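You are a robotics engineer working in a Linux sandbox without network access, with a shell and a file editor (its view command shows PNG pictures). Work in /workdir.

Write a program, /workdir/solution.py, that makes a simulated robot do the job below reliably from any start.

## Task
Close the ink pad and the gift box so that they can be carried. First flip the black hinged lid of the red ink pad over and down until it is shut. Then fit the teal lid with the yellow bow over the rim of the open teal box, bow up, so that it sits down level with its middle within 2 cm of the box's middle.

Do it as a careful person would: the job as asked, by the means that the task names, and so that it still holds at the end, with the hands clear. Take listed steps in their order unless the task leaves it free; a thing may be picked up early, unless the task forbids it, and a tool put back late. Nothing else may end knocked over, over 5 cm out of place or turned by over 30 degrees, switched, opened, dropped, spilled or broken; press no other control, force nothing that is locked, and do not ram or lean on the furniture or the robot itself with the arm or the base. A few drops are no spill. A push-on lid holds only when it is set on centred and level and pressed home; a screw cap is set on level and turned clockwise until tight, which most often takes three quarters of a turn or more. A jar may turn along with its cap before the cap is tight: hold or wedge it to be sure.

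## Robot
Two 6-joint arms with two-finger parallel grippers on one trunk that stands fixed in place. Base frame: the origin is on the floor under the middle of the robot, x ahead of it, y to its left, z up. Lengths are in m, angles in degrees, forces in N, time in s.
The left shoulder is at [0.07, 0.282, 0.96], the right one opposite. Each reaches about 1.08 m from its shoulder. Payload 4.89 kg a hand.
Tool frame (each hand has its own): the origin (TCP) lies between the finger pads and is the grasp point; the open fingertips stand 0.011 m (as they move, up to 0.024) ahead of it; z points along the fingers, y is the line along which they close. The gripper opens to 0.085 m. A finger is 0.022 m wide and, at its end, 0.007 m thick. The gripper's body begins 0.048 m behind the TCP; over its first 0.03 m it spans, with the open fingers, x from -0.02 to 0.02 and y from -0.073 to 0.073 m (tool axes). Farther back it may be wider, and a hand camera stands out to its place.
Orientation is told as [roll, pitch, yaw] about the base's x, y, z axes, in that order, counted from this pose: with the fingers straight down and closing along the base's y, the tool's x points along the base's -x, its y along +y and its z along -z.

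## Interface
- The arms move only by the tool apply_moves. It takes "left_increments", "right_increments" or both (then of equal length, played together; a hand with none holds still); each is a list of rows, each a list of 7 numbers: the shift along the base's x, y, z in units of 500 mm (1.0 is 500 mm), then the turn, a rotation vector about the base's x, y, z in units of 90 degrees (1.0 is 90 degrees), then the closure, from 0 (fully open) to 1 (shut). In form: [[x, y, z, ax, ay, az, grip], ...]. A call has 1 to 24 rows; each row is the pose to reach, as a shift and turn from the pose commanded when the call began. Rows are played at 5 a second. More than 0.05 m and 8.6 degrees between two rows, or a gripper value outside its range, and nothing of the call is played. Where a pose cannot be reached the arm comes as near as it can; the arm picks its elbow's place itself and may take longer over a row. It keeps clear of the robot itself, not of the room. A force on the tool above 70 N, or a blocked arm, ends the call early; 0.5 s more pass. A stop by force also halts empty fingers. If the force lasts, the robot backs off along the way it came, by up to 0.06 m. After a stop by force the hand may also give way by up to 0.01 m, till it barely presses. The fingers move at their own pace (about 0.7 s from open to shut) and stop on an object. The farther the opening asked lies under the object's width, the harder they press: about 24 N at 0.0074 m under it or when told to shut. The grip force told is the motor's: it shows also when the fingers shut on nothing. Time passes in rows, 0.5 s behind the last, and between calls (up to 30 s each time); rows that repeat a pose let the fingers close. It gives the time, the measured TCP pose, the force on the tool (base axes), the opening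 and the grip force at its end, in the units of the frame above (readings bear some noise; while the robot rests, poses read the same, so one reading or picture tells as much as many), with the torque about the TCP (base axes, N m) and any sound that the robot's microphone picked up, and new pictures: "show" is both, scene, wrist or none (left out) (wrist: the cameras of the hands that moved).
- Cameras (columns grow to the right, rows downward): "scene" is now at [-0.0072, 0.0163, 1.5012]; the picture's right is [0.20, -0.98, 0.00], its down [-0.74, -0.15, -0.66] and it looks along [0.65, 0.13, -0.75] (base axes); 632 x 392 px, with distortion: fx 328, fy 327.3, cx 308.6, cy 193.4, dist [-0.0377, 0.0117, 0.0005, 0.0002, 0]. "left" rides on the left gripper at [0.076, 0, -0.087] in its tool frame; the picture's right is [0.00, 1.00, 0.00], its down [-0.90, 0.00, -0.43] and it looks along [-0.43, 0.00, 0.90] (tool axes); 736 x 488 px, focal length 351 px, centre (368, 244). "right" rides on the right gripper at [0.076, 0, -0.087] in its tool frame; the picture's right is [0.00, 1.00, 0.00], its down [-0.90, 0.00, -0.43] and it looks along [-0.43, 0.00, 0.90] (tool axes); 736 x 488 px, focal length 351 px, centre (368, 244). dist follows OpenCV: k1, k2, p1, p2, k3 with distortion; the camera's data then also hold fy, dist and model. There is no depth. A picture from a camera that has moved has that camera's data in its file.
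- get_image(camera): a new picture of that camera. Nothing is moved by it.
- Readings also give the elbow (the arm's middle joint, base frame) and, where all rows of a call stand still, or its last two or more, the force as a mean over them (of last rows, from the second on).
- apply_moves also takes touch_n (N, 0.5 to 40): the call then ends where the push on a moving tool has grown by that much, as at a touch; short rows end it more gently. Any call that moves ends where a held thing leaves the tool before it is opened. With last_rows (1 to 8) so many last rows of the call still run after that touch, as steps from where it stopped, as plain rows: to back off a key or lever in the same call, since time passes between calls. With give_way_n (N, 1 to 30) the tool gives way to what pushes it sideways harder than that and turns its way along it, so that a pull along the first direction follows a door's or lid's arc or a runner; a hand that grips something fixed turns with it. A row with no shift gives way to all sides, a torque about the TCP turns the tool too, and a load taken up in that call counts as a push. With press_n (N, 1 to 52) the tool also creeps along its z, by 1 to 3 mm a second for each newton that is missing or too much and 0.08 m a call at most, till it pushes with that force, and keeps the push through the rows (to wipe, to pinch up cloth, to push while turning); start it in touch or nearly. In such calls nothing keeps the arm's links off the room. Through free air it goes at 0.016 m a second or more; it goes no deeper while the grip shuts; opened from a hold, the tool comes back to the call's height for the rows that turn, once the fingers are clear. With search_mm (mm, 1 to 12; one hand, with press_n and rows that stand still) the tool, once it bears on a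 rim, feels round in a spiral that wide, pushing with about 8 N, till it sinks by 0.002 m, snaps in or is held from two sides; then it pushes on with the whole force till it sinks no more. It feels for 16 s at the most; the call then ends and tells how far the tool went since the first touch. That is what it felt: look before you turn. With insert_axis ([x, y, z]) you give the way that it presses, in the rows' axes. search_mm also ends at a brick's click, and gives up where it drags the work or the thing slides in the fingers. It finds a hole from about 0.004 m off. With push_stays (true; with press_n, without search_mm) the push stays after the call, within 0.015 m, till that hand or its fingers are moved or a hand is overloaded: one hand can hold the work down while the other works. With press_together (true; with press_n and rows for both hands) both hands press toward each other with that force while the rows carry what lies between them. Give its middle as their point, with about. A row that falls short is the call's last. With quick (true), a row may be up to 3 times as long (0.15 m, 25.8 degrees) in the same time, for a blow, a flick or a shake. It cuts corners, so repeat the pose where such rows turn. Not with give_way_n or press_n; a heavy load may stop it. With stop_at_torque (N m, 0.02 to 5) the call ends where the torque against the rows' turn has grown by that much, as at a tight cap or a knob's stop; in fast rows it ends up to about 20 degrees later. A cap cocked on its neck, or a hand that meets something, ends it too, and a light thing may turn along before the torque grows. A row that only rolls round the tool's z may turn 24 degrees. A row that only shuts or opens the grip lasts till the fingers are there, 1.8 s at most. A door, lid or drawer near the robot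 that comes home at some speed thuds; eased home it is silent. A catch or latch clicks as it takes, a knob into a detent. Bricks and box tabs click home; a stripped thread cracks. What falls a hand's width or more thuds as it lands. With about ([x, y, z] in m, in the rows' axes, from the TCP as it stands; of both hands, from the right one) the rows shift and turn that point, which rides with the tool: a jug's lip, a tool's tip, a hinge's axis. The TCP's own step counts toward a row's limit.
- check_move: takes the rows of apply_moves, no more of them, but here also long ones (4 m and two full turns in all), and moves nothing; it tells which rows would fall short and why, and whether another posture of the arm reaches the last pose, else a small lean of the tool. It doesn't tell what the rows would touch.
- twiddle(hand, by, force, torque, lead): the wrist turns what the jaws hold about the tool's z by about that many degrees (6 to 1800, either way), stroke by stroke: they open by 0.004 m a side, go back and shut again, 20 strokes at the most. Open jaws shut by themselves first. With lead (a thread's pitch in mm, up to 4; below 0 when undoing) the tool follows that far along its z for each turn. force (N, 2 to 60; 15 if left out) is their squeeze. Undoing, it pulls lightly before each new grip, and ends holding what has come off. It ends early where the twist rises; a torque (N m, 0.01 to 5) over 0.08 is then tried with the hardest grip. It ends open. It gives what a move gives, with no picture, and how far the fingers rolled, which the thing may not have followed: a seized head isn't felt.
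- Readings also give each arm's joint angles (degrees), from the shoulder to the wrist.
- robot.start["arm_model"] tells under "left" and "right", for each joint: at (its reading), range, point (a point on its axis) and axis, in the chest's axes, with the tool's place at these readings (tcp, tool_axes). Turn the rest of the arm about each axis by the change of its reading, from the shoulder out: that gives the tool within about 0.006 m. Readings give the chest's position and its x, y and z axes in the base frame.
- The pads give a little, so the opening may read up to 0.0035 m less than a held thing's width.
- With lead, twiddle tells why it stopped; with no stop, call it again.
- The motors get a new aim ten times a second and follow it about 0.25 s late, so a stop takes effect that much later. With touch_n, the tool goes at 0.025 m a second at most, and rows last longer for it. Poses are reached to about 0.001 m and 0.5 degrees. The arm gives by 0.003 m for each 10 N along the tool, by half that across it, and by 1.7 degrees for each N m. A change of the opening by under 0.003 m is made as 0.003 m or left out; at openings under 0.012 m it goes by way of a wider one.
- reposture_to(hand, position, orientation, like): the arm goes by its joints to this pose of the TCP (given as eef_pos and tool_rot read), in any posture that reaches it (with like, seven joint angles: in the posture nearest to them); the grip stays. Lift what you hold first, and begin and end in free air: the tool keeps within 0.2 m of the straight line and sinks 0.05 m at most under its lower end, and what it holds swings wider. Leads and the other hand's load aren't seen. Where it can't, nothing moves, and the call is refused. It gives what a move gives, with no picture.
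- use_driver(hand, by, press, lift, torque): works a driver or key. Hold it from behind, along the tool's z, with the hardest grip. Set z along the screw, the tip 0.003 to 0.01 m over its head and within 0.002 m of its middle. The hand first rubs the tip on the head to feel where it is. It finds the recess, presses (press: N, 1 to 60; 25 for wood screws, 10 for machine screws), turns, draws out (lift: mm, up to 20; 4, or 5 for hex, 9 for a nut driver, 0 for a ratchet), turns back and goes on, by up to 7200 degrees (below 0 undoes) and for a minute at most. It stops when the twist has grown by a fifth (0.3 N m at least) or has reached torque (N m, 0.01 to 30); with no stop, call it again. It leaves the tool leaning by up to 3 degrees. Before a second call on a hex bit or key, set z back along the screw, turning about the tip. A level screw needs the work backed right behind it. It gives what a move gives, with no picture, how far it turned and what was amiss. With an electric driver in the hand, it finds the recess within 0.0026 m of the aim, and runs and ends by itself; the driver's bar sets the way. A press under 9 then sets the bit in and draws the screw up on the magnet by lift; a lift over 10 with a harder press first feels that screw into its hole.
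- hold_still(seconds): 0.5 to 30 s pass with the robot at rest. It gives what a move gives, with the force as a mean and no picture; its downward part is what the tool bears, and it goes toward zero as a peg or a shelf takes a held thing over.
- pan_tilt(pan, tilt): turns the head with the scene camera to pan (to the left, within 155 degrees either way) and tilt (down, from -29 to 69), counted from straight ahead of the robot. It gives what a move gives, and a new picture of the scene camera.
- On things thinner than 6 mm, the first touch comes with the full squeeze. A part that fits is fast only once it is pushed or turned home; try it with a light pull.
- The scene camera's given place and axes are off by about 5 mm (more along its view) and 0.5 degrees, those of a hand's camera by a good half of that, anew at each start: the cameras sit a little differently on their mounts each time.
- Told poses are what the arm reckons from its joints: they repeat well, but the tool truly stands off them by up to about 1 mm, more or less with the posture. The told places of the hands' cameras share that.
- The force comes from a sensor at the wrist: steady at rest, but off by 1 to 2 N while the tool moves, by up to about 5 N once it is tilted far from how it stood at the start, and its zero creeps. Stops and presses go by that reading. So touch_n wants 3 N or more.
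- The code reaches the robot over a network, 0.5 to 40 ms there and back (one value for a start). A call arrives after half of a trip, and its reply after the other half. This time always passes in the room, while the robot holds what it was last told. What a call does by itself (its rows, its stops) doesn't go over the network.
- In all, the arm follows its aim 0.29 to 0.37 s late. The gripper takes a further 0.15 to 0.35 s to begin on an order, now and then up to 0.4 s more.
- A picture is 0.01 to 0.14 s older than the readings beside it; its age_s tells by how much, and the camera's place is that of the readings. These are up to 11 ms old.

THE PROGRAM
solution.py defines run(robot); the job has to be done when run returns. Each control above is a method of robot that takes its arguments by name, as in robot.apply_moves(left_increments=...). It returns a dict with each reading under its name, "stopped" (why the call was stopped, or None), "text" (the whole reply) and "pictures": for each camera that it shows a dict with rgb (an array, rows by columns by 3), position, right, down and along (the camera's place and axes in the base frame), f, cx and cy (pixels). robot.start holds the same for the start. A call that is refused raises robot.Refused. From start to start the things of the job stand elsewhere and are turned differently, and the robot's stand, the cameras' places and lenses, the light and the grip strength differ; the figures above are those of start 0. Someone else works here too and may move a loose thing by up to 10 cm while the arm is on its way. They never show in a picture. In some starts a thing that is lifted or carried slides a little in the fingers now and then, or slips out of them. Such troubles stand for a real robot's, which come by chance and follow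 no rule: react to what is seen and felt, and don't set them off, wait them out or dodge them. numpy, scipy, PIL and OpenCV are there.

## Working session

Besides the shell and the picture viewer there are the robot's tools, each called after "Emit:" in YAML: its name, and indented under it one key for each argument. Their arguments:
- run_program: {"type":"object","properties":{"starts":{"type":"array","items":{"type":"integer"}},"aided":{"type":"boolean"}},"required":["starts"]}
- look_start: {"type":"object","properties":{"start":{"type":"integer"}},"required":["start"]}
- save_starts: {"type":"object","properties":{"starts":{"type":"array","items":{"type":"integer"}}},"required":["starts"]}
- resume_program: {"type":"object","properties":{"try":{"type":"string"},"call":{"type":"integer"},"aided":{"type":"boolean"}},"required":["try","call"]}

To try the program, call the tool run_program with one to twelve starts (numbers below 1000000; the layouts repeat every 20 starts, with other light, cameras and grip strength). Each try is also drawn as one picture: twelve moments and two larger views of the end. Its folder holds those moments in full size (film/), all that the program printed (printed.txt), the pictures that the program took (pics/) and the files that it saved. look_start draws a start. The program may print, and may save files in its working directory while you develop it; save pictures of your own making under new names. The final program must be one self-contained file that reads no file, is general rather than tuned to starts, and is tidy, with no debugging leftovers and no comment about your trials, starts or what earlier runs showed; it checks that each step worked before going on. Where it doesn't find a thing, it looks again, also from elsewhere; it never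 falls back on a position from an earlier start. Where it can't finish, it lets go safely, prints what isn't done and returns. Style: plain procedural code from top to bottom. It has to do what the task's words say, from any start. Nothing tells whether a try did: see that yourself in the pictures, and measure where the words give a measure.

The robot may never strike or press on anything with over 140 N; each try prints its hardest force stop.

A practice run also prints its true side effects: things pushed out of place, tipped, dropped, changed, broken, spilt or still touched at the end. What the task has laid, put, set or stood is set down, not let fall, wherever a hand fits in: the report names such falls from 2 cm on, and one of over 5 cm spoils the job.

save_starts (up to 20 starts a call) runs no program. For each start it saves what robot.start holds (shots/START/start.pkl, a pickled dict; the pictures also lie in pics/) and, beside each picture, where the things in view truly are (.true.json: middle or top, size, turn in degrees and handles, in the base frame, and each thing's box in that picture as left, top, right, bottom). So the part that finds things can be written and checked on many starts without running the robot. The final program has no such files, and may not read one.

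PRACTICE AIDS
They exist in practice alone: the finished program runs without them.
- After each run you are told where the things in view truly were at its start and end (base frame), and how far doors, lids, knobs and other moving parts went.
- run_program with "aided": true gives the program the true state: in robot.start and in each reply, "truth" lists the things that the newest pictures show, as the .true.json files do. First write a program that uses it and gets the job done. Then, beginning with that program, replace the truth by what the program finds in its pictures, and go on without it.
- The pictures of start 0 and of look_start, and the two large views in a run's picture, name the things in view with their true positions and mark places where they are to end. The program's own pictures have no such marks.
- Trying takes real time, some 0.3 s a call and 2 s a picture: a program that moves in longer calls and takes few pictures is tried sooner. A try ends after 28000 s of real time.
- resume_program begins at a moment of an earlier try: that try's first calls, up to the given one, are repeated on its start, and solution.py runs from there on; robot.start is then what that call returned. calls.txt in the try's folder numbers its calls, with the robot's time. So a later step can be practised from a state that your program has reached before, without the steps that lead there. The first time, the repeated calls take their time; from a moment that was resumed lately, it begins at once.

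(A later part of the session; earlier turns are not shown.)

```bash
cd /workdir && cat mk.sh && cat dev/p1.py
```

```text
#!/bin/bash
cd /workdir; cat dev/p1.py dev/p2.py > dev/sol.py; cat dev/sol.py "$@" > solution.py; python3 -c "import solution"
"""Shut the ink pad with a fingertip, then fit the gift box's lid, held by the knot of its bow.

Lengths are in metres and angles in degrees. A pose is (position, rotation matrix) in the base frame.
A thing's own frame has its origin in the middle of its foot. The pad's x points to its hinge; the
lid's ribbon runs along its y and the bow nearly along its x.
"""
from itertools import chain

import cv2
import numpy as np
from scipy.ndimage import gaussian_filter1d, map_coordinates
from scipy.optimize import least_squares
from scipy.spatial.transform import Rotation

TABLE_Z = 0.76
BOX_HALF, BOX_HEIGHT, BOX_WALL = 0.0654, 0.097, 0.0015
LID_HALF, LID_HEIGHT, LID_ROUND, LID_DEPTH = 0.0699, 0.0305, 0.0055, 0.026
RIBBON_HALF, BOW_SKEW, KNOT_Z, KNOT_WIDTH = 0.0094, 8.0, 0.043, 0.018
FELT_HALF, FELT_Z, PAD_SHUT_Z = np.array([0.0317, 0.0518]), 0.0102, 0.0155
HINGE, FLAP_LENGTH, FLAP_OPEN = np.array([0.037, 0.0, 0.008]), 0.074, 100.0
FINGER_HALF, FULL_OPENING, HALF_OPENING = 0.011, 0.085, 0.045
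ARM_LENGTH, WRIST_SIDE, WRIST_LINK, HAND_LENGTH = 0.817, 0.134, 0.1, 0.242
TRAVEL_Z, CARRY_Z = TABLE_Z + 0.23, TABLE_Z + BOX_HEIGHT + 0.03

X, Y, UP = np.eye(3)
CAMERA = np.array([0.076, 0.0, -0.087])
TOOL_DOWN = np.diag([-1.0, 1.0, -1.0])
OVERTURNED = LID_HEIGHT * UP, np.diag([-1.0, 1.0, -1.0])
CORNERS = np.array([[1.0, 1.0], [-1.0, 1.0], [-1.0, -1.0], [1.0, -1.0]])
HANDS = {"right": -1, "left": 1}
TEAL, YELLOW, GIFT, BOW, RED, DARK = range(6)


# ---------------------------------------------------------------- geometry

def turn(axis, degrees):
    return Rotation.from_rotvec(np.multiply(axis, degrees), degrees=True).as_matrix()


def place(pose, points):
    return np.asarray(points, float) @ pose[1].T + pose[0]


def compose(outer, inner):
    return place(outer, inner[0]), outer[1] @ inner[1]


def inverse(pose):
    return -pose[0] @ pose[1], pose[1].T


def shifted(pose, shift):
    return pose[0] + shift, pose[1]


def angle_between(a, b):
    return np.degrees(Rotation.from_matrix(a[1] @ b[1].T).magnitude())


def near(a, b, distance, degrees):
    return np.linalg.norm(a[0] - b[0]) <= distance and angle_between(a, b) <= degrees


def heading(direction):
    return np.degrees(np.arctan2(direction[1], direction[0]))


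def yaw_of(rotation):
    """The turn about the vertical that is left once the tilt is taken out."""
    return heading([rotation[0, 0] + rotation[1, 1], rotation[1, 0] - rotation[0, 1]])


def levelled(pose):
    return pose[0], turn(UP, yaw_of(pose[1]))


def tilt_of(pose):
    return np.degrees(np.arccos(np.clip(pose[1][2, 2], -1, 1)))


def grid(xs, ys, zs):
    return np.stack(np.meshgrid(xs, ys, zs), -1).reshape(-1, 3).astype(float)


def fingertip_z(opening):
    """How far the fingertips stand ahead of the TCP."""
    return 0.024 - 0.0135 * (max(opening, 0) / FULL_OPENING) ** 2.3


def lid_body():
    """Points on the lid's rounded corners; their hull is the lid without its bow."""
    points = []
    for k, corner in enumerate(CORNERS):
        core = corner * (LID_HALF - LID_ROUND)
        for around in np.radians(90 * k + np.linspace(0, 90, 5)):
            out = LID_ROUND * np.array([np.cos(around), np.sin(around)])
            points.append([*(core + out), 0.001])
            points += [[*(core + out * np.cos(rise)), LID_HEIGHT + 0.0007 - LID_ROUND * (1 - np.sin(rise))]
                       for rise in np.linspace(0, np.pi / 2, 5)]
    return np.array(points)


# ---------------------------------------------------------------- pictures

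def colour_cast(picture):
    """The tint of a picture that shows mostly grey floor and walls."""
    rgb = np.asarray(picture["rgb"], np.float32).reshape(-1, 3) + 1
    return np.median(rgb / rgb.mean(1, keepdims=True), axis=0)


def make_view(picture, cast):
    """A picture as a pinhole camera with colour maps: +1 where a colour is, -1 where not, 0 where hidden."""
    focal = np.array([picture["f"], picture.get("fy", picture["f"])])
    centre = np.array([picture["cx"], picture["cy"]]) - 0.5
    rgb = np.asarray(picture["rgb"], np.float32) / (255 * cast)
    if picture.get("dist") is not None:
        lens = np.array([[focal[0], 0, centre[0]], [0, focal[1], centre[1]], [0, 0, 1]])
        rgb = cv2.undistort(rgb, lens, np.asarray(picture["dist"], float))
    hue, sat, val = cv2.split(cv2.cvtColor(cv2.GaussianBlur(rgb, (0, 0), 0.7), cv2.COLOR_RGB2HSV))
    teal = (hue > 150) & (hue < 199) & (sat > 0.33) & (val > 0.08)
    yellow = (hue > 34) & (hue < 75) & (sat > 0.38) & (val > 0.15)
    gift = cv2.morphologyEx(np.uint8(teal | yellow), cv2.MORPH_CLOSE, np.ones((9, 9))) > 0
    yellow |= gift & (hue < 140)
    bow = yellow & (cv2.blur(np.float32(teal), (61, 61)) > 0.1)
    red = ((hue > 335) | (hue < 12)) & (sat > 0.45) & (val > 0.2)
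    dark = (val < 0.55 * np.median(val)) & ~teal & ~red
    r, g, b = cv2.split(rgb)
    return {
        "eye": np.array(picture["position"], float),
        "axes": np.array([picture["right"], picture["down"], picture["along"]], float),
        "focal": focal,
        "centre": centre,
        "rgb": rgb,
        "maps": np.array([teal, yellow, gift, bow, red, dark], np.float32) * 2 - 1,
        "tealness": ((g + b) / 2 - r) / ((r + g + b) / 3 + 0.04),
        "hidden": np.zeros(r.shape, np.uint8),
    }


def project(view, points):
    local = (points - view["eye"]) @ view["axes"].T
    return local[..., :2] / np.maximum(local[..., 2:], 0.005) * view["focal"] + view["centre"]


def read(image, pixels, outside, order):
    return map_coordinates(image, [pixels[..., 1], pixels[..., 0]], order=order, cval=outside)


def hide(view, points):
    """The view without what lies behind the hull of these points."""
    hidden = view["hidden"].copy()
    cv2.fillConvexPoly(hidden, cv2.convexHull(np.round(project(view, points)).astype(np.int32)), 1)
    return dict(view, hidden=hidden, maps=view["maps"] * (hidden == 0))


def hide_fingers(view, tool, opening):
    tip, inner = fingertip_z(opening), opening / 2
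    for side in (-1, 1):
        pad = grid([-0.012, 0.012], [inner - 0.001, inner + 0.008], [tip - 0.04, tip])
        back = grid([-0.009, 0.009], [inner, inner + 0.016], [tip - 0.04, tip - 0.004])
        links = np.r_[grid([-0.017, 0.017], [inner, inner + 0.02], tip - 0.036),
                      grid([-0.02, 0.02], [0.6 * inner, 0.075], [-0.052, -0.08])]
        for part in (pad, back, links):
            view = hide(view, place(tool, part * [1, side, 1]))
    return view


# ---------------------------------------------------------------- finding things roughly, by their colours
# A pattern is a list of patches: (points, outward normal or None, colour, weight; below 0 for "not this colour").

def lid_pattern():
    span, skew = np.linspace(-0.064, 0.064, 8), turn(UP, BOW_SKEW)
    plain = span[np.abs(span) > 0.02]
    bow = grid([-0.036, -0.028, -0.02, 0, 0.02, 0.028, 0.036], [-0.004, 0.004], KNOT_Z + 0.004) @ skew.T
    patches = [(grid(plain, plain, LID_HEIGHT), None, TEAL, 3), (bow, None, YELLOW, 1.5),
               (grid([-0.005, 0.005], plain, LID_HEIGHT), None, YELLOW, 1.5)]
    for k in range(4):
        side = turn(UP, 90 * k)
        patches += [(grid(LID_HALF, span, [0.005, 0.02]) @ side.T, side @ X, GIFT, 1.5),
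                    (grid(LID_HALF + 0.005, span, -0.002) @ side.T, side @ X, GIFT, -1),
                    (grid(LID_HALF + 0.006, span, LID_HEIGHT) @ side.T, -side @ X, GIFT, -1.5)]
    return patches


def upturned_lid_pattern():
    return [(points, normal, TEAL if colour == YELLOW else colour, weight) for points, normal, colour, weight in lid_pattern()]


def box_pattern():
    span = np.linspace(-0.058, 0.058, 7)
    patches = [(grid(span, span, BOX_HEIGHT), UP, GIFT, -3)]
    for k in range(4):
        side = turn(UP, 90 * k)
        wall = grid(BOX_HALF, span[np.abs(span) > 0.01], [0.006, 0.035, 0.065, 0.091])
        beside = np.r_[grid(BOX_HALF + 0.008, span, 0), grid(BOX_HALF - 0.008, span, BOX_HEIGHT)]
        patches += [(wall @ side.T, side @ X, TEAL, 5), (beside @ side.T, side @ X, GIFT, -3)]
    return patches


def open_pad_pattern():
    span = np.linspace(-0.88, 0.88, 6)
    rim = np.r_[grid([-1.2, 1.2], span, 1), grid(span, [-1.12, 1.12], 1)]
    flap = grid(-FLAP_LENGTH * np.linspace(0.15, 0.85, 4), span * FELT_HALF[1], 0) @ turn(Y, FLAP_OPEN).T + HINGE
    scale = [*FELT_HALF, FELT_Z]
    return [(grid(span, span, 1) * scale, None, RED, 3), (rim * scale, None, RED, -2), (flap, None, DARK, 1)]


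def pattern_scores(view, pattern, positions, rotations):
    """How well each pose explains the view, up to 1; what is hidden counts for little."""
    agreed, seen, whole = np.zeros((3, len(positions)))
    for points, normal, colour, weight in pattern:
        world = points @ rotations.transpose(0, 2, 1) + positions[:, None]
        facing = 1.0
        if normal is not None:
            sight = view["eye"] - world.mean(1)
            facing = np.maximum(np.sum(rotations @ normal * sight, 1) / np.linalg.norm(sight, axis=1), 0)
        values = cv2.remap(view["maps"][colour], project(view, world).astype(np.float32), None, cv2.INTER_LINEAR)
        agreed += weight * facing * values.mean(1)
        seen += abs(weight) * facing * (values != 0).mean(1)
        whole += abs(weight) * facing
    return agreed / np.maximum(0.75 * seen + 0.25 * whole, 4)


def refine(view, pattern, positions, rotations, spread):
    """Narrowing random search from these poses. spread: three shifts in mm, three turns in degrees."""
    random = np.random.default_rng(0)
    for scale in 0.72 ** np.arange(10):
        best = np.argsort(-pattern_scores(view, pattern, positions, rotations))[:int(10 + 60 * scale)]
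        parents = np.r_[best, random.choice(best, 700)]
        change = random.normal(size=(len(parents), 6)) * spread * scale
        change[:len(best)] = 0
        positions = positions[parents] + change[:, :3] / 1000
        rotations = turn(change[:, 3:], 1) @ rotations[parents]
    scores = pattern_scores(view, pattern, positions, rotations)
    return (positions[scores.argmax()], rotations[scores.argmax()]), scores.max()


def search(view, thing):
    """The best pose of a thing anywhere over the table, and its score."""
    random, tips = np.random.default_rng(0), thing["tips"]
    count = 30000 if tips else 5000
    rows, columns = np.nonzero(view["maps"][thing["colour"]] > 0)
    rays = np.c_[(np.c_[columns, rows] - view["centre"]) / view["focal"], np.ones(len(rows))] @ view["axes"]
    rays = rays[rays[:, 2] < -0.1]
    spots = view["eye"] + rays * (TABLE_Z + thing["middle"] - view["eye"][2]) / rays[:, 2:]
    rays = rays[(spots[:, 0] > 0.45) & (spots[:, 0] < 1.3) & (np.abs(spots[:, 1]) < 0.75)]
    if len(rays) < 20:
        return None, 0.0
    rays = random.choice(rays, count)
    heights = TABLE_Z + thing["middle"] + tips * random.uniform(0, 0.11, (count, 1))
    rotations = (turn(random.normal(size=(count, 3)) * [1, 1, 0], 28 * tips)
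                 @ turn(UP, random.uniform(-180, 180, (count, 1))))
    positions = view["eye"] + rays * (heights - view["eye"][2]) / rays[:, 2:] - thing["middle"] * rotations[:, :, 2]
    positions += random.normal(size=(count, 3)) * [1, 1, 0] * thing["scatter"]
    return refine(view, thing["pattern"](), positions, rotations, [10, 10, 10 * tips, 10 * tips, 10 * tips, 10])


def camera_offset(view, brightness, tool, opening):
    """Where a hand's camera truly sits, from its told place and in tool axes, by the outline of its open fingers."""
    tip, inner = fingertip_z(opening), opening / 2
    lines = [((0.008, inner, tip), (-0.008, inner, tip)),
             ((-0.0105, inner, tip - 0.003), (-0.0105, inner, tip - 0.035)),
             ((0.0105, inner + 0.001, tip - 0.0005), (0.0105, inner + 0.006, tip - 0.0005)),
             ((0.011, inner + 0.0068, tip - 0.001), (0.011, inner + 0.0068, tip - 0.008))]
    points = np.array([np.linspace(a, b, 12) * [1, side, 1] for a, b in lines for side in (-1, 1)])
    within = np.array([[[0.008, side * (inner + 0.002), tip - 0.012]] for _ in lines for side in (-1, 1)])
    pixels = project(view, place(tool, points))
    outward = (pixels[:, -1:] - pixels[:, :1])[..., ::-1] * [1, -1]
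    outward *= np.sign(np.sum(outward * (pixels[:, :1] - project(view, place(tool, within))), -1, keepdims=True))
    outward /= np.linalg.norm(outward, axis=-1, keepdims=True)
    offset = np.zeros(3)
    for span, blur in ((0.014, 3.0), (0.003, 1.2), (0.001, 1.0)):
        light = cv2.GaussianBlur(np.log(brightness + 0.1), (0, 0), blur)
        trials = offset + grid(*[np.linspace(-span, span, 21)] * 3)
        pixels = project(view, place(tool, points - trials[:, None, None]))
        contrast = read(light, pixels + blur * outward, 0, 1) - read(light, pixels - blur * outward, 0, 1)
        offset = trials[np.tanh(2 * contrast).mean((1, 2)).argmax()]
    return offset


# ---------------------------------------------------------------- measuring things finely, by their edges
# An edge is (one end, other end, a point on its more teal side, whether it is a thin teal line and not a step).

def outline(view, pose, body):
    hull = cv2.convexHull(project(view, place(pose, body)).astype(np.float32), returnPoints=False).ravel()
    return [(body[i], body[j], LID_HEIGHT / 2 * UP, False) for i, j in zip(hull, np.roll(hull, 1))
            if np.linalg.norm(body[i] - body[j]) > 0.015]


def upturned_lid_edges(view, pose):
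    return outline(view, pose, place(OVERTURNED, lid_body()))


def lid_edges(view, pose):
    edges = outline(view, pose, lid_body())
    for x, y in CORNERS * [RIBBON_HALF, 1]:
        edges.append(((x, 0.02 * y, LID_HEIGHT), (x, 0.064 * y, LID_HEIGHT), (4 * x, 0.04 * y, LID_HEIGHT), False))
    return edges


def box_edges(view, pose):
    eye = place(inverse(pose), view["eye"])
    facing = [eye[:2] @ (CORNERS[k - 1] + CORNERS[k]) / 2 - BOX_HALF for k in range(4)]
    top, middle = BOX_HEIGHT * UP, BOX_HEIGHT / 2 * UP
    inner, crest = BOX_HALF - BOX_WALL, BOX_HALF - BOX_WALL / 2
    edges = []
    for k in range(4):
        a, b = np.r_[CORNERS[k - 1], 0], np.r_[CORNERS[k], 0]
        if facing[k] > 0.006:
            edges.append((a * inner + top, b * inner + top, a * BOX_HALF, False))
        elif facing[k] < -0.002:
            edges.append((a * crest + top, b * crest + top, middle, True))
        if facing[k] > 0.3 * eye[2]:
            edges.append((a * BOX_HALF, b * BOX_HALF, middle, False))
        if min(facing[k - 1], facing[k]) < 0 and max(facing[k - 1], facing[k]) > 0.1 * eye[2]:
            edges.append((a * BOX_HALF + 0.2 * top, a * BOX_HALF + top, middle, False))
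    return edges


def pad_edges(view, pose):
    felt = np.c_[CORNERS * FELT_HALF, np.full(4, FELT_Z)]
    return [(felt[k - 1], felt[k], (felt[k - 1] + felt[k]) * [0.6, 0.6, 0.5], False) for k in range(4)]


def find_edge_points(view, edges, pose, span):
    """Look up to span pixels across each edge. Gives model points, normals, found pixels and the number sought."""
    points, normals, is_line = [], [], []
    for a, b, teal_side, line in edges:
        pa, pb, side = project(view, place(pose, [a, b, teal_side]))
        length = np.linalg.norm(pb - pa)
        normal = np.array([pa[1] - pb[1], pb[0] - pa[0]]) / max(length, 1e-6)
        count = int(np.clip(length / 8, 2, 40))
        points += list(np.linspace(a, b, count + 2)[1:-1])
        normals += [normal * np.sign(normal @ (side - pa))] * count
        is_line += [line] * count
    points, normals, is_line = np.array(points), np.array(normals), np.array(is_line)
    pixels = project(view, place(pose, points))
    seen = np.all([read(view["hidden"], pixels + s * normals, 1, 0) == 0 for s in (-5, 0, 5)], axis=0)
    points, normals, is_line, pixels = points[seen], normals[seen], is_line[seen], pixels[seen]
    steps = np.arange(-span - 4, span + 4.1, 0.25)
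    across = pixels[:, None] + steps[:, None] * normals[:, None]
    along = (normals[:, ::-1] * [1, -1])[:, None]
    profile = np.mean([read(view["tealness"], across + s * along, np.nan, 1) for s in np.linspace(-4, 4, 7)], axis=0)
    step = gaussian_filter1d(profile, 5, order=1, truncate=3) * 12
    line = (gaussian_filter1d(profile, 3) - gaussian_filter1d(profile, 8, truncate=2)) * 10
    strength = np.nan_to_num(np.where(is_line[:, None], line, step))
    strength[(read(view["hidden"], across, 1, 0) > 0) | (np.abs(steps) > span)] = 0
    best = np.argmax(strength * (1 - 0.4 * (steps / span) ** 2), axis=1)
    found = (strength[np.arange(len(best)), best] > 0.12) & (np.abs(steps[best]) < span - 0.2)
    return points[found], normals[found], (pixels + steps[best, None] * normals)[found], len(points)


def nudged(pose, change):
    return pose[0] + change[:3] / 1000, turn(change[3:], 1) @ pose[1]


def edge_misses(view, pose, points, normals, targets):
    return np.sum((project(view, place(pose, points)) - targets) * normals, axis=1)


def fit_edges(view, edges_of, guess, slack, spans=(20, 10, 5, 3)):
    """The pose that fits the edges, the share of sought edge points that agree with it, and their number.

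    slack: how far the guess may be off, as three shifts in mm and three turns in degrees.
    """
    change = np.zeros(6)
    for span in spans:
        pose = nudged(guess, change)
        *found, sought = find_edge_points(view, edges_of(view, pose), pose, span)
        if len(found[0]) < 8:
            return guess, 0.0, sought
        weights = 1.0
        for scale in (span / 2, span / 4, span / 5):
            change = least_squares(lambda c: np.r_[edge_misses(view, nudged(guess, c), *found) * weights, 3 * c / slack],
                                   change, method="lm").x
            misses = edge_misses(view, nudged(guess, change), *found)
            weights = 1 / (1 + (misses / scale) ** 2)
    return nudged(guess, change), np.sum(np.abs(misses) < span / 2) / sought, sought


# A thing is sought with its middle on pixels of its colour, scattered round them, and tilted if it tips.
# It looks the same in so many twin poses, and counts as seen above this pattern score and this share of its edges.
PAD = dict(pattern=open_pad_pattern, edges=pad_edges, colour=RED, middle=0.01, scatter=0.008, tips=False,
           twins=1, score=0.75, share=0.55)
BOX = dict(pattern=box_pattern, edges=box_edges, colour=TEAL, middle=0.05, scatter=0.04, tips=False,
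           twins=4, score=0.65, share=0.55)
LID = dict(pattern=lid_pattern, edges=lid_edges, colour=TEAL, middle=0.025, scatter=0.02, tips=False,
           twins=2, score=0.62, share=0.55)
TIPPED_LID = dict(LID, colour=BOW, middle=KNOT_Z, scatter=0.0, tips=True, score=0.75)
UPTURNED_LID = dict(LID, pattern=upturned_lid_pattern, edges=upturned_lid_edges, tips=True, twins=4, score=0.92, share=0.8)


def twins(pose, thing):
    """The poses in which the thing looks the same."""
    return [(pose[0], pose[1] @ turn(UP, 360 * k / thing["twins"])) for k in range(thing["twins"])]


def rough_poses(view, thing, guess, tilt_slack):
    """Groups of poses from which to fit the thing's edges: near the guess, then anywhere in the view."""
    if guess is not None:
        pose, score = refine(view, thing["pattern"](), guess[0][None], guess[1][None], [8, 8, 4, tilt_slack, tilt_slack, 5])
        if score > 0.55:
            yield pose, guess
    for kind in [LID, TIPPED_LID] if thing is LID else [thing]:
        pose, score = search(view, kind)
        if score > kind["score"] and tilt_of(pose) < 65:
            yield pose,


def measure(view, thing, guess=None):
    """The thing's pose from a hand camera's view, or None if it isn't seen."""
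    tilt_slack = 0.2 if thing is BOX or thing is PAD else 4
    for starts in rough_poses(view, thing, guess, tilt_slack):
        fits = [fit_edges(view, thing["edges"], start, [8, 8, 6, tilt_slack, tilt_slack, 4]) for start in starts]
        pose, share, sought = max(fits, key=lambda fit: fit[1])
        expected = guess is not None and near(pose, guess, 0.003, 2)
        if share > thing["share"] - 0.15 * expected and sought > 25:
            return min(twins(pose, thing), key=lambda twin: angle_between(twin, guess or pose))
    return None
```

```bash
cd /workdir && cat dev/p2.py
```

```text
# ---------------------------------------------------------------- moving and looking
# rig holds the robot, its last readings and, for each hand or camera, its aim, grip, colour cast and mount offset.

def tool_rotation(yaw, lean):
    """Fingers down and leaning ahead, away from the hand's camera, in the direction yaw."""
    return turn(UP, yaw) @ turn(Y, -lean) @ TOOL_DOWN


def tool_reading(readings, hand):
    rotation = Rotation.from_euler("xyz", readings[hand + "_tool_rot"], degrees=True).as_matrix()
    return np.array(readings[hand + "_eef_pos"], float), rotation @ TOOL_DOWN


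def spare_reach(rig, hand, tool):
    """How much farther the arm could stretch at this pose; below 0 where it falls short or the hand faces back."""
    wrist = place(tool, -HAND_LENGTH * UP) - rig["shoulder"][hand]
    azimuth = heading(wrist) + HANDS[hand] * np.degrees(np.arcsin(min(WRIST_SIDE / np.linalg.norm(wrist[:2]), 1)))
    if abs(yaw_of(tool[1] @ TOOL_DOWN) - azimuth) > 125:
        return -1.0
    across = turn(UP, azimuth) @ Y
    link = np.cross(tool[1] @ UP, across)
    return ARM_LENGTH - np.linalg.norm(wrist - (wrist @ across) * across - WRIST_LINK * link / np.linalg.norm(link))


def drawn_in(rig, hand, tool):
    """A pose in free air, drawn toward the shoulder until the arm reaches it."""
    inward = turn(UP, heading(rig["shoulder"][hand] - tool[0])) @ X
    options = (shifted(tool, way * inward) for way in np.arange(0, 0.3, 0.005))
    return next((option for option in options if spare_reach(rig, hand, option) > 0.008), tool)


def room_beside_box(tool, opening, box):
    """The gap between the box and the hand, taken as balls round its camera, knuckles and fingers."""
    balls = [(0.08, 0, -0.092, 0.03)]
    for side in (-1, 1):
        balls += [(0, side * 0.05, -0.06, 0.025), (0, side * (opening / 2 + 0.015), -0.025, 0.02),
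                  (0, side * opening / 2, 0.012, 0.016)]
    balls = np.array(balls)
    middles = place(compose(inverse(box), tool), balls[:, :3]) - BOX_HEIGHT / 2 * UP
    outside = np.maximum(np.abs(middles) - [BOX_HALF, BOX_HALF, BOX_HEIGHT / 2], 0)
    return np.min(np.linalg.norm(outside, axis=1) - balls[:, 3])


def steps_between(start, goal, step, turn_step):
    """Tool poses up to the goal. Yaw and tilt change evenly, so that the hand never turns round by its back."""
    ends = []
    for position, rotation in (start, goal):
        yaw = yaw_of(rotation @ TOOL_DOWN)
        ends.append(np.r_[position, yaw, Rotation.from_matrix(turn(UP, -yaw) @ rotation @ TOOL_DOWN).as_rotvec(degrees=True)])
    change = ends[1] - ends[0]
    count = int(max(np.linalg.norm(change[:3]) / step, (abs(change[3]) + np.linalg.norm(change[4:])) / turn_step)) + 1
    return [(row[:3], turn(UP, row[3]) @ turn(row[4:], 1) @ TOOL_DOWN) for row in np.linspace(*ends, count + 1)[1:]]


def move(rig, hand, goals, opening=None, step=0.035, turn_step=7.5, settle=0, touch=None):
    """Move the tool through these poses. True if it came to the last one without a stop."""
    if opening is not None:
        rig["grip"][hand] = 1 - opening / FULL_OPENING
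    path = []
    for start, goal in zip([rig["aim"][hand]] + goals, goals):
        path += steps_between(start, goal, step, turn_step)
    path += path[-1:] * settle
    for first in range(0, len(path), 24):
        part, aim = path[first:first + 24], rig["aim"][hand]
        rows = [np.r_[(position - aim[0]) / 0.5, Rotation.from_matrix(rotation @ aim[1].T).as_rotvec(degrees=True) / 90,
                      rig["grip"][hand]].tolist() for position, rotation in part]
        try:
            rig["readings"] = rig["robot"].apply_moves(**{hand + "_increments": rows}, **({"touch_n": touch} if touch else {}))
        except rig["robot"].Refused:
            return False
        reached = tool_reading(rig["readings"], hand)
        arrived = not rig["readings"]["stopped"] and near(reached, part[-1], 0.004, 2)
        rig["aim"][hand] = part[-1] if arrived else reached
        if not arrived:
            return False
    return True


def set_opening(rig, hand, opening):
    move(rig, hand, [rig["aim"][hand]], opening, settle=3)


def travel(rig, hand, goal, opening=None):
    """Bring the empty hand to a pose in free air, over the top of the things on the table."""
    ends = [rig["aim"][hand], goal]
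    way = [shifted(pose, max(TRAVEL_Z - pose[0][2], 0) * UP) for pose in ends] + [goal]
    if near(*ends, 0.03, 15):
        way = [goal]
    return move(rig, hand, [drawn_in(rig, hand, pose) for pose in way], opening, settle=1)


def park(rig, hands=HANDS):
    """The hands open, clear of the table and out of the head camera's way."""
    for hand in hands:
        rest = np.array([0.45, 0.5 * HANDS[hand], 1.05]), TOOL_DOWN
        for _ in range(3):
            if near(rig["aim"][hand], rest, 0.02, 5) or travel(rig, hand, rest):
                break
        if rig["grip"][hand] > 0:
            set_opening(rig, hand, FULL_OPENING)


def take_picture(rig, camera):
    return rig["robot"].get_image(camera=camera)["pictures"][camera]


def look(rig, hand):
    view = make_view(take_picture(rig, hand), rig["cast"][hand])
    view["eye"] += rig["aim"][hand][1] @ rig["offset"][hand]
    return hide_fingers(view, rig["aim"][hand], rig["readings"][hand + "_grip_width"])


def calibrate_cameras(rig):
    """Learn each hand camera's tint and true place, seeing its fingers against three backgrounds."""
    for hand in HANDS:
        parked, rest = take_picture(rig, hand), rig["aim"][hand]
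        move(rig, hand, [(rest[0], tool_rotation(0, 35))])
        pictures = [rig["robot"].start["pictures"][hand], parked, take_picture(rig, hand)]
        move(rig, hand, [rest])
        brightness = np.max([picture["rgb"] for picture in pictures], axis=(0, 3)) / 255
        rig["cast"][hand] = colour_cast(parked)
        view = make_view(parked, rig["cast"][hand])
        rig["offset"][hand] = camera_offset(view, brightness, rest, rig["readings"][hand + "_grip_width"])


def head_views(rig):
    park(rig)
    for pan in (0, 25, -25):
        picture = rig["robot"].pan_tilt(pan=pan, tilt=42)["pictures"]["scene"]
        rig["scene"] = make_view(picture, colour_cast(picture))
        yield rig["scene"]


def hand_views(rig):
    for hand, side in HANDS.items():
        park(rig)
        for x, y in ((0.85, 0.25), (0.7, 0.25), (0.7, 0.0), (0.85, 0.0)):
            travel(rig, hand, (np.array([x, y * side, TABLE_Z + 0.3]), TOOL_DOWN))
            yield look(rig, hand)


def locate(rig, thing):
    """The rough pose of a thing that stands on the table, or None if no view from the head or a hand shows it."""
    results = (search(view, thing) for view in chain(head_views(rig), hand_views(rig)))
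    found = next((pose for pose, score in results if score > thing["score"]), None)
    park(rig)
    return found


def locate_closely(rig, thing):
    """The pose of a thing that may also lean on the box or lie on its rim, or None if no hand sees it."""
    found = next(filter(None, (measure(view, thing) for view in hand_views(rig))), None)
    park(rig)
    return found


# ---------------------------------------------------------------- the ink pad

def flap_path(pad, quarter, lean, aside):
    """Tool poses for the shut fingertips: high behind the flap, down behind it, then over along its arc."""
    rotation = tool_rotation(yaw_of(pad[1]) + 90 * quarter, lean)
    leading_edge = np.round(-pad[1] @ X @ rotation) * [FINGER_HALF, 0.007, 0] + fingertip_z(0) * UP
    arc = [turn(Y, angle) @ (-0.06 * X) for angle in range(95, 14, -10)]
    points = np.array([[0.032, 0, 0.11], [0.032, 0, 0.058]] + arc) + HINGE + aside * Y
    return [(point - rotation @ leading_edge, rotation) for point in place(pad, points)]


def plan_flap(rig, pad, box):
    """The hand and the style of path that reach best and keep farthest from the box."""
    def cost(option):
        hand, (quarter, lean, aside) = option
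        path = flap_path(pad, quarter, lean, aside)
        reach = min(spare_reach(rig, hand, pose) for pose in path[::5])
        room = 1.0 if box is None else min(room_beside_box(pose, 0, box) for pose in path[1::3])
        return 2000 * max(0.04 - reach, 0) + 1000 * max(0.02 - room, 0) + lean + 10 * (quarter > 0) + 200 * abs(aside)

    return min(((hand, (quarter, lean, aside)) for hand in HANDS for quarter in range(4)
                for lean in range(0, 36, 5) for aside in (0, -0.015, 0.015)), key=cost)


def pad_looks_shut(view, pad):
    felt = place(pad, grid(*[np.linspace(-1.2, 1.2, 25)] * 2, 1) * [*FELT_HALF, FELT_Z])
    red = read(view["maps"][RED], project(view, felt), 0, 0)
    return np.mean(red < 0) > 0.6 and np.mean(red > 0) < 0.01


def flip_flap(rig, hand, pad, style):
    """One go at the pad, starting from its rough pose. True if it is felt and seen to be shut."""
    overhead = shifted(flap_path(pad, *style)[0], pad[1] @ [-0.04, 0, 0.05])
    travel(rig, hand, overhead, 0.0)
    for stage, leeway in enumerate((0.05, 0.006, 0.006)):
        seen = measure(look(rig, hand), PAD, pad)
        if seen is None or not near(seen, pad, leeway, 15):
            return False
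        pad = levelled(seen)
        path = flap_path(pad, *style)
        if stage == 0:
            arrived = move(rig, hand, path[:1], settle=1)
        else:
            arrived = move(rig, hand, path[1:2] if stage == 1 else path[2:], step=0.006, touch=4 * stage)
        if not arrived:
            return False
    lowest = flap_path(pad, *style)[-1]
    gap = HINGE[2] + 0.06 * np.sin(np.radians(15)) - PAD_SHUT_Z
    move(rig, hand, [shifted(lowest, -(gap + 0.007) * UP)], step=0.002, touch=5)
    felt_shut = abs(lowest[0][2] - gap - rig["aim"][hand][0][2]) < 0.005
    move(rig, hand, [shifted(lowest, 0.03 * UP), drawn_in(rig, hand, overhead)], settle=1)
    rig["pad"] = pad
    return felt_shut and pad_looks_shut(look(rig, hand), pad)


def shut_pad(rig):
    for _ in range(5):
        pad = locate(rig, PAD)
        if pad is None:
            return rig["pad"] is not None and pad_looks_shut(next(head_views(rig)), rig["pad"])
        box, score = search(rig["scene"], BOX)
        hand, style = plan_flap(rig, pad, box if score > BOX["score"] else None)
        if flip_flap(rig, hand, pad, style):
            return True
        print("The ink pad is not shut yet; looking at it again.")
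    return False


# ---------------------------------------------------------------- the gift box

def grip_on(lid, lean):
    """The tool's pose with its pads on both sides of the knot and its tips just over the lid's top."""
    rotation = tool_rotation(BOW_SKEW, lean)
    along = rotation @ UP
    height = LID_HEIGHT + 0.002 - (rotation @ [FINGER_HALF, 0, fingertip_z(KNOT_WIDTH)])[2]
    return compose(lid, (KNOT_Z * UP + along * (height - KNOT_Z) / along[2], rotation))


def raised(pose):
    """The level pose over this one in which the lid passes over the box."""
    return levelled(shifted(pose, (CARRY_Z - pose[0][2]) * UP))


def plan_grip(rig, hands, lid, box, seats, reserve=0.0):
    """(hand, lean, lid's twin, seat) such that the hand can take the lid and bring it over one of the seats, or None."""
    options = []
    for hand in hands:
        for lean in range(-30, 51, 5):
            seat_reach, seat = max(((spare_reach(rig, hand, grip_on(raised(seat), lean)), seat) for seat in seats),
                                   key=lambda pair: pair[0], default=(1.0, None))
            for twin in twins(lid, LID):
                tool = grip_on(twin, lean)
                poses = [tool, over_knot(twin, lean, 0.04), grip_on(raised(twin), lean)]
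                reach = min([seat_reach] + [spare_reach(rig, hand, pose) - reserve for pose in poses])
                camera_z = place(tool, [0.08, 0, -0.092])[2]
                if reach > 0.008 and camera_z > TABLE_Z + 0.048 and room_beside_box(tool, HALF_OPENING, box) > 0.002:
                    cost = (abs(lean - 15) + 400 * max(0.045 - reach, 0) + 0.02 * abs(yaw_of(twin[1]))
                            + 1.5 * max(130 - tilt_of(tool), 0))
                    options.append((cost, (hand, lean, twin, seat)))
    return min(options, key=lambda option: option[0], default=(0, None))[1]


def survey_box(rig, hand, box, lean):
    """Measure the box from where the hand will later hold the lid, so that the camera's errors cancel."""
    for height in (0.05, 0.0, 0.0, 0.0):
        goal = drawn_in(rig, hand, shifted(grip_on(raised(box), lean), height * UP))
        if height:
            travel(rig, hand, goal, FULL_OPENING)
        else:
            move(rig, hand, [goal], settle=2)
        seen = measure(look(rig, hand), BOX, box)
        if seen is None:
            return None
        if not height and near(seen, box, 0.005, 2):
            return seen
        box = seen
    return None


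def is_seated(lid, box):
    offset = place(inverse(box), lid[0])
    return tilt_of(lid) < 3 and np.linalg.norm(offset[:2]) < 0.015 and abs(offset[2] - BOX_HEIGHT + LID_DEPTH) < 0.005


def holding(rig, hand):
    return rig["grip"][hand] == 1 and 0.008 < rig["readings"][hand + "_grip_width"] < 0.03


def over_knot(lid, lean, height):
    return shifted(grip_on(lid, lean), height * lid[1] @ UP)


def close_in_on_lid(rig, hand, lean, lid, box, seats):
    """Bring the fingers just over the knot, following the lid if it moves. Gives its pose and the lean, or None."""
    travel(rig, hand, over_knot(lid, lean, 0.13), FULL_OPENING)
    close = False
    for _ in range(8):
        seen = measure(look(rig, hand), LID, lid)
        if close and (seen is None or not near(seen, lid, 0.015, 8)):
            move(rig, hand, [drawn_in(rig, hand, over_knot(lid, lean, 0.13))], FULL_OPENING, settle=1)
            close = False
            continue
        if seen is None:
            return None
        if is_seated(seen, box) or close and near(seen, lid, 0.004, 3):
            return seen, lean
        lid = levelled(seen) if tilt_of(seen) < 2.5 else seen
        if not close:
            plan = plan_grip(rig, [hand], lid, box, seats)
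            if plan is None:
                return None
            _, lean, lid, _ = plan
            travel(rig, hand, over_knot(lid, lean, 0.12))
        close = move(rig, hand, [over_knot(lid, lean, 0.035)], HALF_OPENING, step=0.025, settle=2)
    return None


def let_go(rig, hand):
    set_opening(rig, hand, HALF_OPENING)
    aim = rig["aim"][hand]
    back = shifted(aim, 0.015 * UP - 0.015 * aim[1] @ UP)
    move(rig, hand, [back, drawn_in(rig, hand, shifted(back, 0.05 * UP))], step=0.015, settle=1)


def lid_in_hand(rig, hand, held):
    """The lid's pose in the tool's frame as it is now, or None if it is gone, and the view that showed it."""
    view = look(rig, hand)
    seen = measure(view, LID, compose(rig["aim"][hand], held)) if holding(rig, hand) else None
    if seen is None or np.linalg.norm(place(seen, KNOT_Z * UP) - rig["aim"][hand][0]) > 0.06:
        return None, view
    return compose(inverse(rig["aim"][hand]), seen), view


def take_lid(rig, hand, lid, lean):
    """Grip the knot. Gives the lid's pose in the tool's frame, or None, with the hand open again."""
    tool = grip_on(levelled(lid) if tilt_of(lid) < 3 else lid, lean)
    if not move(rig, hand, [tool], step=0.005, touch=4):
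        move(rig, hand, [shifted(rig["aim"][hand], 0.003 * UP)])
    if near(rig["aim"][hand], tool, 0.009, 4):
        set_opening(rig, hand, 0.0)
        wanted = compose(inverse(tool), lid)
        held, _ = lid_in_hand(rig, hand, wanted)
        if held is not None and near(held, wanted, 0.012, 12):
            return held
    let_go(rig, hand)
    return None


def carry(rig, hand, held, lid_poses, **options):
    """Move the held lid through these poses, if all are in reach."""
    goals = [compose(pose, inverse(held)) for pose in lid_poses]
    return min(spare_reach(rig, hand, goal) for goal in goals) > 0.002 and move(rig, hand, goals, **options)


def lift_lid(rig, hand, held):
    """Straight up, till the lid's lowest point is at carrying height."""
    lowest = place(compose(rig["aim"][hand], held), lid_body())[:, 2].min()
    move(rig, hand, [drawn_in(rig, hand, shifted(rig["aim"][hand], max(CARRY_Z - lowest, 0) * UP))], step=0.02)


def hooked(seat, corner, tilt, outward, depth):
    """The lid over the box with one corner tilted down; that corner lies outward of its place and depth under the rim."""
    diagonal = np.r_[corner, 0]
    rotation = turn(np.cross(UP, diagonal) / np.sqrt(2), tilt)
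    low = diagonal * (BOX_HALF + LID_HALF) / 2
    return compose(seat, (low + outward * diagonal + (BOX_HEIGHT - depth) * UP - rotation @ low, rotation))


def peeking(box, held):
    """The lid's pose over the box in which the hand's camera sees the box's near rim past it."""
    over, eye, body = raised(box), place(inverse(held), CAMERA), lid_body()
    rim_z = box[0][2] + BOX_HEIGHT - CARRY_Z
    hidden = eye + (body - eye) * (rim_z - eye[2]) / (body[:, 2:] - eye[2])
    return shifted(over, over[1] @ X * (0.009 - BOX_HALF - hidden[:, 0].min()))


def box_under_lid(view, lid, box):
    """The box's pose by what shows of it past the held lid, or None if it is no longer there."""
    view = hide(view, place(lid, lid_body() * [1.015, 1.015, 1] - 0.001 * UP))
    seen, share, sought = fit_edges(view, box_edges, box, [2, 2, 0.1, 0.02, 0.02, 1], spans=(14, 8, 5))
    if sought < 15:
        return box
    if share < 0.5:
        return None
    return box if near(seen, box, 0.001, 0.5) else seen


def seat_lid(rig, hand, held, box):
    """Hook one corner of the lid over the rim, swing it level and press it down. Gives success and the lid in the hand."""
    corner = max(CORNERS, key=lambda c: c @ place(inverse(box), rig["shoulder"][hand])[:2])
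    for inward in (0.0015, 0.0015, 0.003, 0.003, 0.0045, 0.0045):
        if not carry(rig, hand, held, [peeking(box, held)], step=0.025, settle=2):
            break
        now, view = lid_in_hand(rig, hand, held)
        if now is None:
            break
        slid, held = not near(now, held, 0.006, 5), now
        if slid:
            continue
        box = box_under_lid(view, compose(rig["aim"][hand], held), box)
        if box is None or not carry(rig, hand, held, [hooked(box, corner, 6, 0.003, -0.01)], step=0.01, turn_step=3, settle=2):
            break
        now, _ = lid_in_hand(rig, hand, held)
        if now is None:
            break
        slid, held = not near(now, held, 0.003, 2), now
        if slid:
            continue
        way_in = [hooked(box, corner, *stage) for stage in
                  ((6, 0.003, -0.004), (6, 0.003, 0.007), (6, -inward, 0.007), (0, -inward, 0.007), (0, 0, 0.012))]
        if carry(rig, hand, held, way_in, step=0.003, turn_step=1.5, touch=4):
            carry(rig, hand, held, [hooked(box, corner, 0, 0, LID_DEPTH + 0.006)], step=0.002, touch=8)
        now, _ = lid_in_hand(rig, hand, held)
        if now is None:
            break
        held = now
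        if is_seated(compose(rig["aim"][hand], held), box):
            return True, held
        lift_lid(rig, hand, held)
    return False, held


def free_spots(rig, lid, box):
    """Poses for the lid clear of box and pad, among the places where the job's things have stood; near and bare ones first."""
    stood = cv2.convexHull(np.float32([position[:2] for position in rig["stood"] + [rig["pad"][0], box[0], lid[0]]]))
    view = hide(rig["scene"], place(box, grid(*[[-0.08, 0.08]] * 2, [0, BOX_HEIGHT])))
    tint = cv2.GaussianBlur(view["rgb"], (0, 0), 1.0) + 0.02
    green = tint[..., 1] / tint.mean(2)
    footprint = grid(*[np.linspace(-0.09, 0.09, 25)] * 2, 0)
    spots = []
    for position in grid(np.arange(0.55, 1.05, 0.02), np.arange(-0.5, 0.5, 0.02), box[0][2]):
        if cv2.pointPolygonTest(stood, tuple(position[:2]), True) < -0.03:
            continue
        for yaw in (0, -30, 30):
            spot = position, turn(UP, yaw - BOW_SKEW)
            area = place(spot, footprint)
            if min(np.abs(place(inverse(thing), area)).max(1).min() for thing in (box, rig["pad"])) < BOX_HALF:
                continue
            pixels = project(view, area)
            shades = read(green, pixels[read(view["maps"][GIFT], pixels, 0, 0) < 0], 0, 0)
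            clutter = np.mean(np.abs(shades - np.median(shades)) > 0.05) if len(shades) else 0
            spots.append((np.linalg.norm(position - lid[0]) + clutter, spot))
    return [spot for _, spot in sorted(spots, key=lambda pair: pair[0])]


def set_lid_aside(rig, hand, held, lid, box):
    """Lower the held lid onto the table, if possible where a hand can bring it to the box from."""
    spots = [spot for spot in free_spots(rig, lid, box)
             if spare_reach(rig, hand, compose(raised(spot), inverse(held))) > 0.015] or [lid]
    spot = next((spot for spot in spots if plan_grip(rig, HANDS, spot, box, twins(box, BOX), 0.025)), spots[0])
    lift_lid(rig, hand, held)
    carry(rig, hand, held, [raised(spot)], step=0.025, settle=1)
    held = lid_in_hand(rig, hand, held)[0] or held
    if holding(rig, hand):
        carry(rig, hand, held, [raised(spot), shifted(spot, 0.02 * UP)], step=0.005, turn_step=3, touch=5)
        height = compose(rig["aim"][hand], held)[0][2] - spot[0][2]
        move(rig, hand, [shifted(rig["aim"][hand], -(height + 0.005) * UP)], step=0.003, touch=4)


def pinch_wall(rig, hand, upturned, box):
    """Grip an outer wall of the lid that lies bow down. Gives the lid's pose in the tool's frame, or None."""
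    pinch = np.array([-0.005, HANDS[hand] * (LID_HALF - 0.0015), LID_HEIGHT + 0.005]), tool_rotation(0, 45)
    upturned = max(twins(upturned, UPTURNED_LID), key=lambda twin: min(
        spare_reach(rig, hand, compose(twin, pinch)) / 5, room_beside_box(compose(twin, pinch), HALF_OPENING, box)))
    travel(rig, hand, over_knot(upturned, 5, 0.13), FULL_OPENING)
    for height in (0.07, 0.07):
        upturned = measure(look(rig, hand), UPTURNED_LID, upturned)
        if upturned is None:
            return None
        move(rig, hand, [drawn_in(rig, hand, over_knot(upturned, 5, height))], settle=2)
    tool = compose(upturned, pinch)
    if move(rig, hand, [shifted(tool, 0.07 * UP), shifted(tool, 0.035 * upturned[1] @ UP)], HALF_OPENING, step=0.02):
        move(rig, hand, [tool], step=0.005, touch=4)
    if near(rig["aim"][hand], tool, 0.008, 4):
        set_opening(rig, hand, 0.0)
        return compose(inverse(pinch), OVERTURNED)
    let_go(rig, hand)
    return None


def take_over(rig, hand, lid, box, spot):
    """Grip the knot of the lid that the other hand holds up. Gives the lid's pose in the tool's frame, or None."""
    ways = [compose(lid, (np.zeros(3), turn(UP, angle))) for angle in range(0, 360, 90)]
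    travel(rig, hand, over_knot(max(ways, key=lambda way: way[1][2, 0]), -10, 0.13))
    view = look(rig, hand)
    lid, _ = refine(view, lid_pattern(), *map(np.array, zip(*ways)), [8, 8, 8, 4, 4, 4])
    lid = measure(view, LID, lid)
    plan = lid and plan_grip(rig, [hand], lid, box, [spot])
    found = plan and close_in_on_lid(rig, *plan[:3], box, [spot])
    return found and take_lid(rig, hand, *found)


def turn_lid_over(rig, upturned, box):
    """One hand holds the lid up by a wall; the other takes it by the knot and sets it down bow up."""
    giver, taker = sorted(HANDS, key=lambda hand: HANDS[hand] * (box[0][1] - upturned[0][1]))
    pinched = pinch_wall(rig, giver, upturned, box)
    if pinched is None:
        return
    down = rig["aim"][giver]
    lifted = shifted(down, 0.17 * UP)
    offered = np.array([0.69, 0.17 * HANDS[giver], TABLE_Z + 0.22]), tool_rotation(55 * HANDS[giver], -70)
    spot = np.r_[upturned[0][:2], TABLE_Z], turn(UP, 30 * HANDS[giver] - BOW_SKEW)
    held = None
    if move(rig, giver, [lifted, drawn_in(rig, giver, offered)], step=0.02, turn_step=5, settle=2):
        held = take_over(rig, taker, compose(rig["aim"][giver], pinched), box, spot)
    if held is None:
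        park(rig, [taker])
        move(rig, giver, [lifted, shifted(down, 0.04 * UP)], step=0.02, turn_step=5)
        move(rig, giver, [down], step=0.005, touch=4)
        let_go(rig, giver)
        return
    set_opening(rig, giver, HALF_OPENING)
    clear = shifted(rig["aim"][giver], -0.05 * rig["aim"][giver][1] @ UP + 0.02 * UP)
    move(rig, giver, [clear, shifted(clear, 0.22 * HANDS[giver] * Y)], step=0.02)
    park(rig, [giver])
    set_lid_aside(rig, taker, held, spot, box)
    let_go(rig, taker)


def close_box(rig):
    box = None
    for _ in range(10):
        lid = (locate(rig, LID) if box is None else None) or locate_closely(rig, LID)
        on_table = lid is not None and lid[0][2] < TABLE_Z + 0.03 and tilt_of(lid) < 12
        if on_table or box is None:
            box = locate(rig, BOX)
        if box is None:
            print("The open box is nowhere to be seen.")
            return False
        if lid is None:
            upturned = locate_closely(rig, UPTURNED_LID)
            if upturned is None:
                print("The box's lid is nowhere to be seen.")
                return False
            turn_lid_over(rig, upturned, box)
            continue
        plan = plan_grip(rig, HANDS, lid, box, twins(box, BOX)) or plan_grip(rig, HANDS, lid, box, [])
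        if plan is None:
            print("No hand can get at the lid's bow.")
            return False
        hand, lean, lid, seat = plan
        if seat is not None:
            seat = survey_box(rig, hand, seat, lean) if on_table else seat
            if seat is None:
                continue
            box = seat
        found = close_in_on_lid(rig, hand, lean, lid, box, [] if seat is None else [seat])
        if found is None:
            continue
        lid, lean = found
        if is_seated(lid, box):
            return True
        rig["stood"] += [box[0], lid[0]]
        held = take_lid(rig, hand, lid, lean)
        if held is None:
            continue
        lift_lid(rig, hand, held)
        held, seated = lid_in_hand(rig, hand, held)[0] or held, False
        if seat is not None and holding(rig, hand):
            lift_lid(rig, hand, held)
            seated, held = seat_lid(rig, hand, held, seat)
        if not seated and holding(rig, hand):
            set_lid_aside(rig, hand, held, lid, box)
        let_go(rig, hand)
        if seated:
            lid = measure(look(rig, hand), LID, shifted(box, (BOX_HEIGHT - LID_DEPTH) * UP))
            if lid is not None and is_seated(lid, box):
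                return True
        print("The lid is not on the box yet; looking again.")
    return False


def run(robot):
    start = robot.start
    rig = {
        "robot": robot,
        "readings": start,
        "shoulder": {hand: np.add(start["chest position"], start["arm_model"][hand]["point"][0]) for hand in HANDS},
        "aim": {hand: tool_reading(start, hand) for hand in HANDS},
        "grip": {hand: 0.0 for hand in HANDS},
        "cast": {},
        "offset": {},
        "scene": None,
        "pad": None,
        "stood": [],
    }
    park(rig)
    calibrate_cameras(rig)
    if not shut_pad(rig):
        print("Not done: the ink pad is not shut, and so the gift box is left open.")
    elif not close_box(rig):
        print("Not done: the ink pad is shut, but the lid is not on the gift box.")
    else:
        print("Done: the ink pad is shut and the lid sits level on the gift box.")
    park(rig)
```

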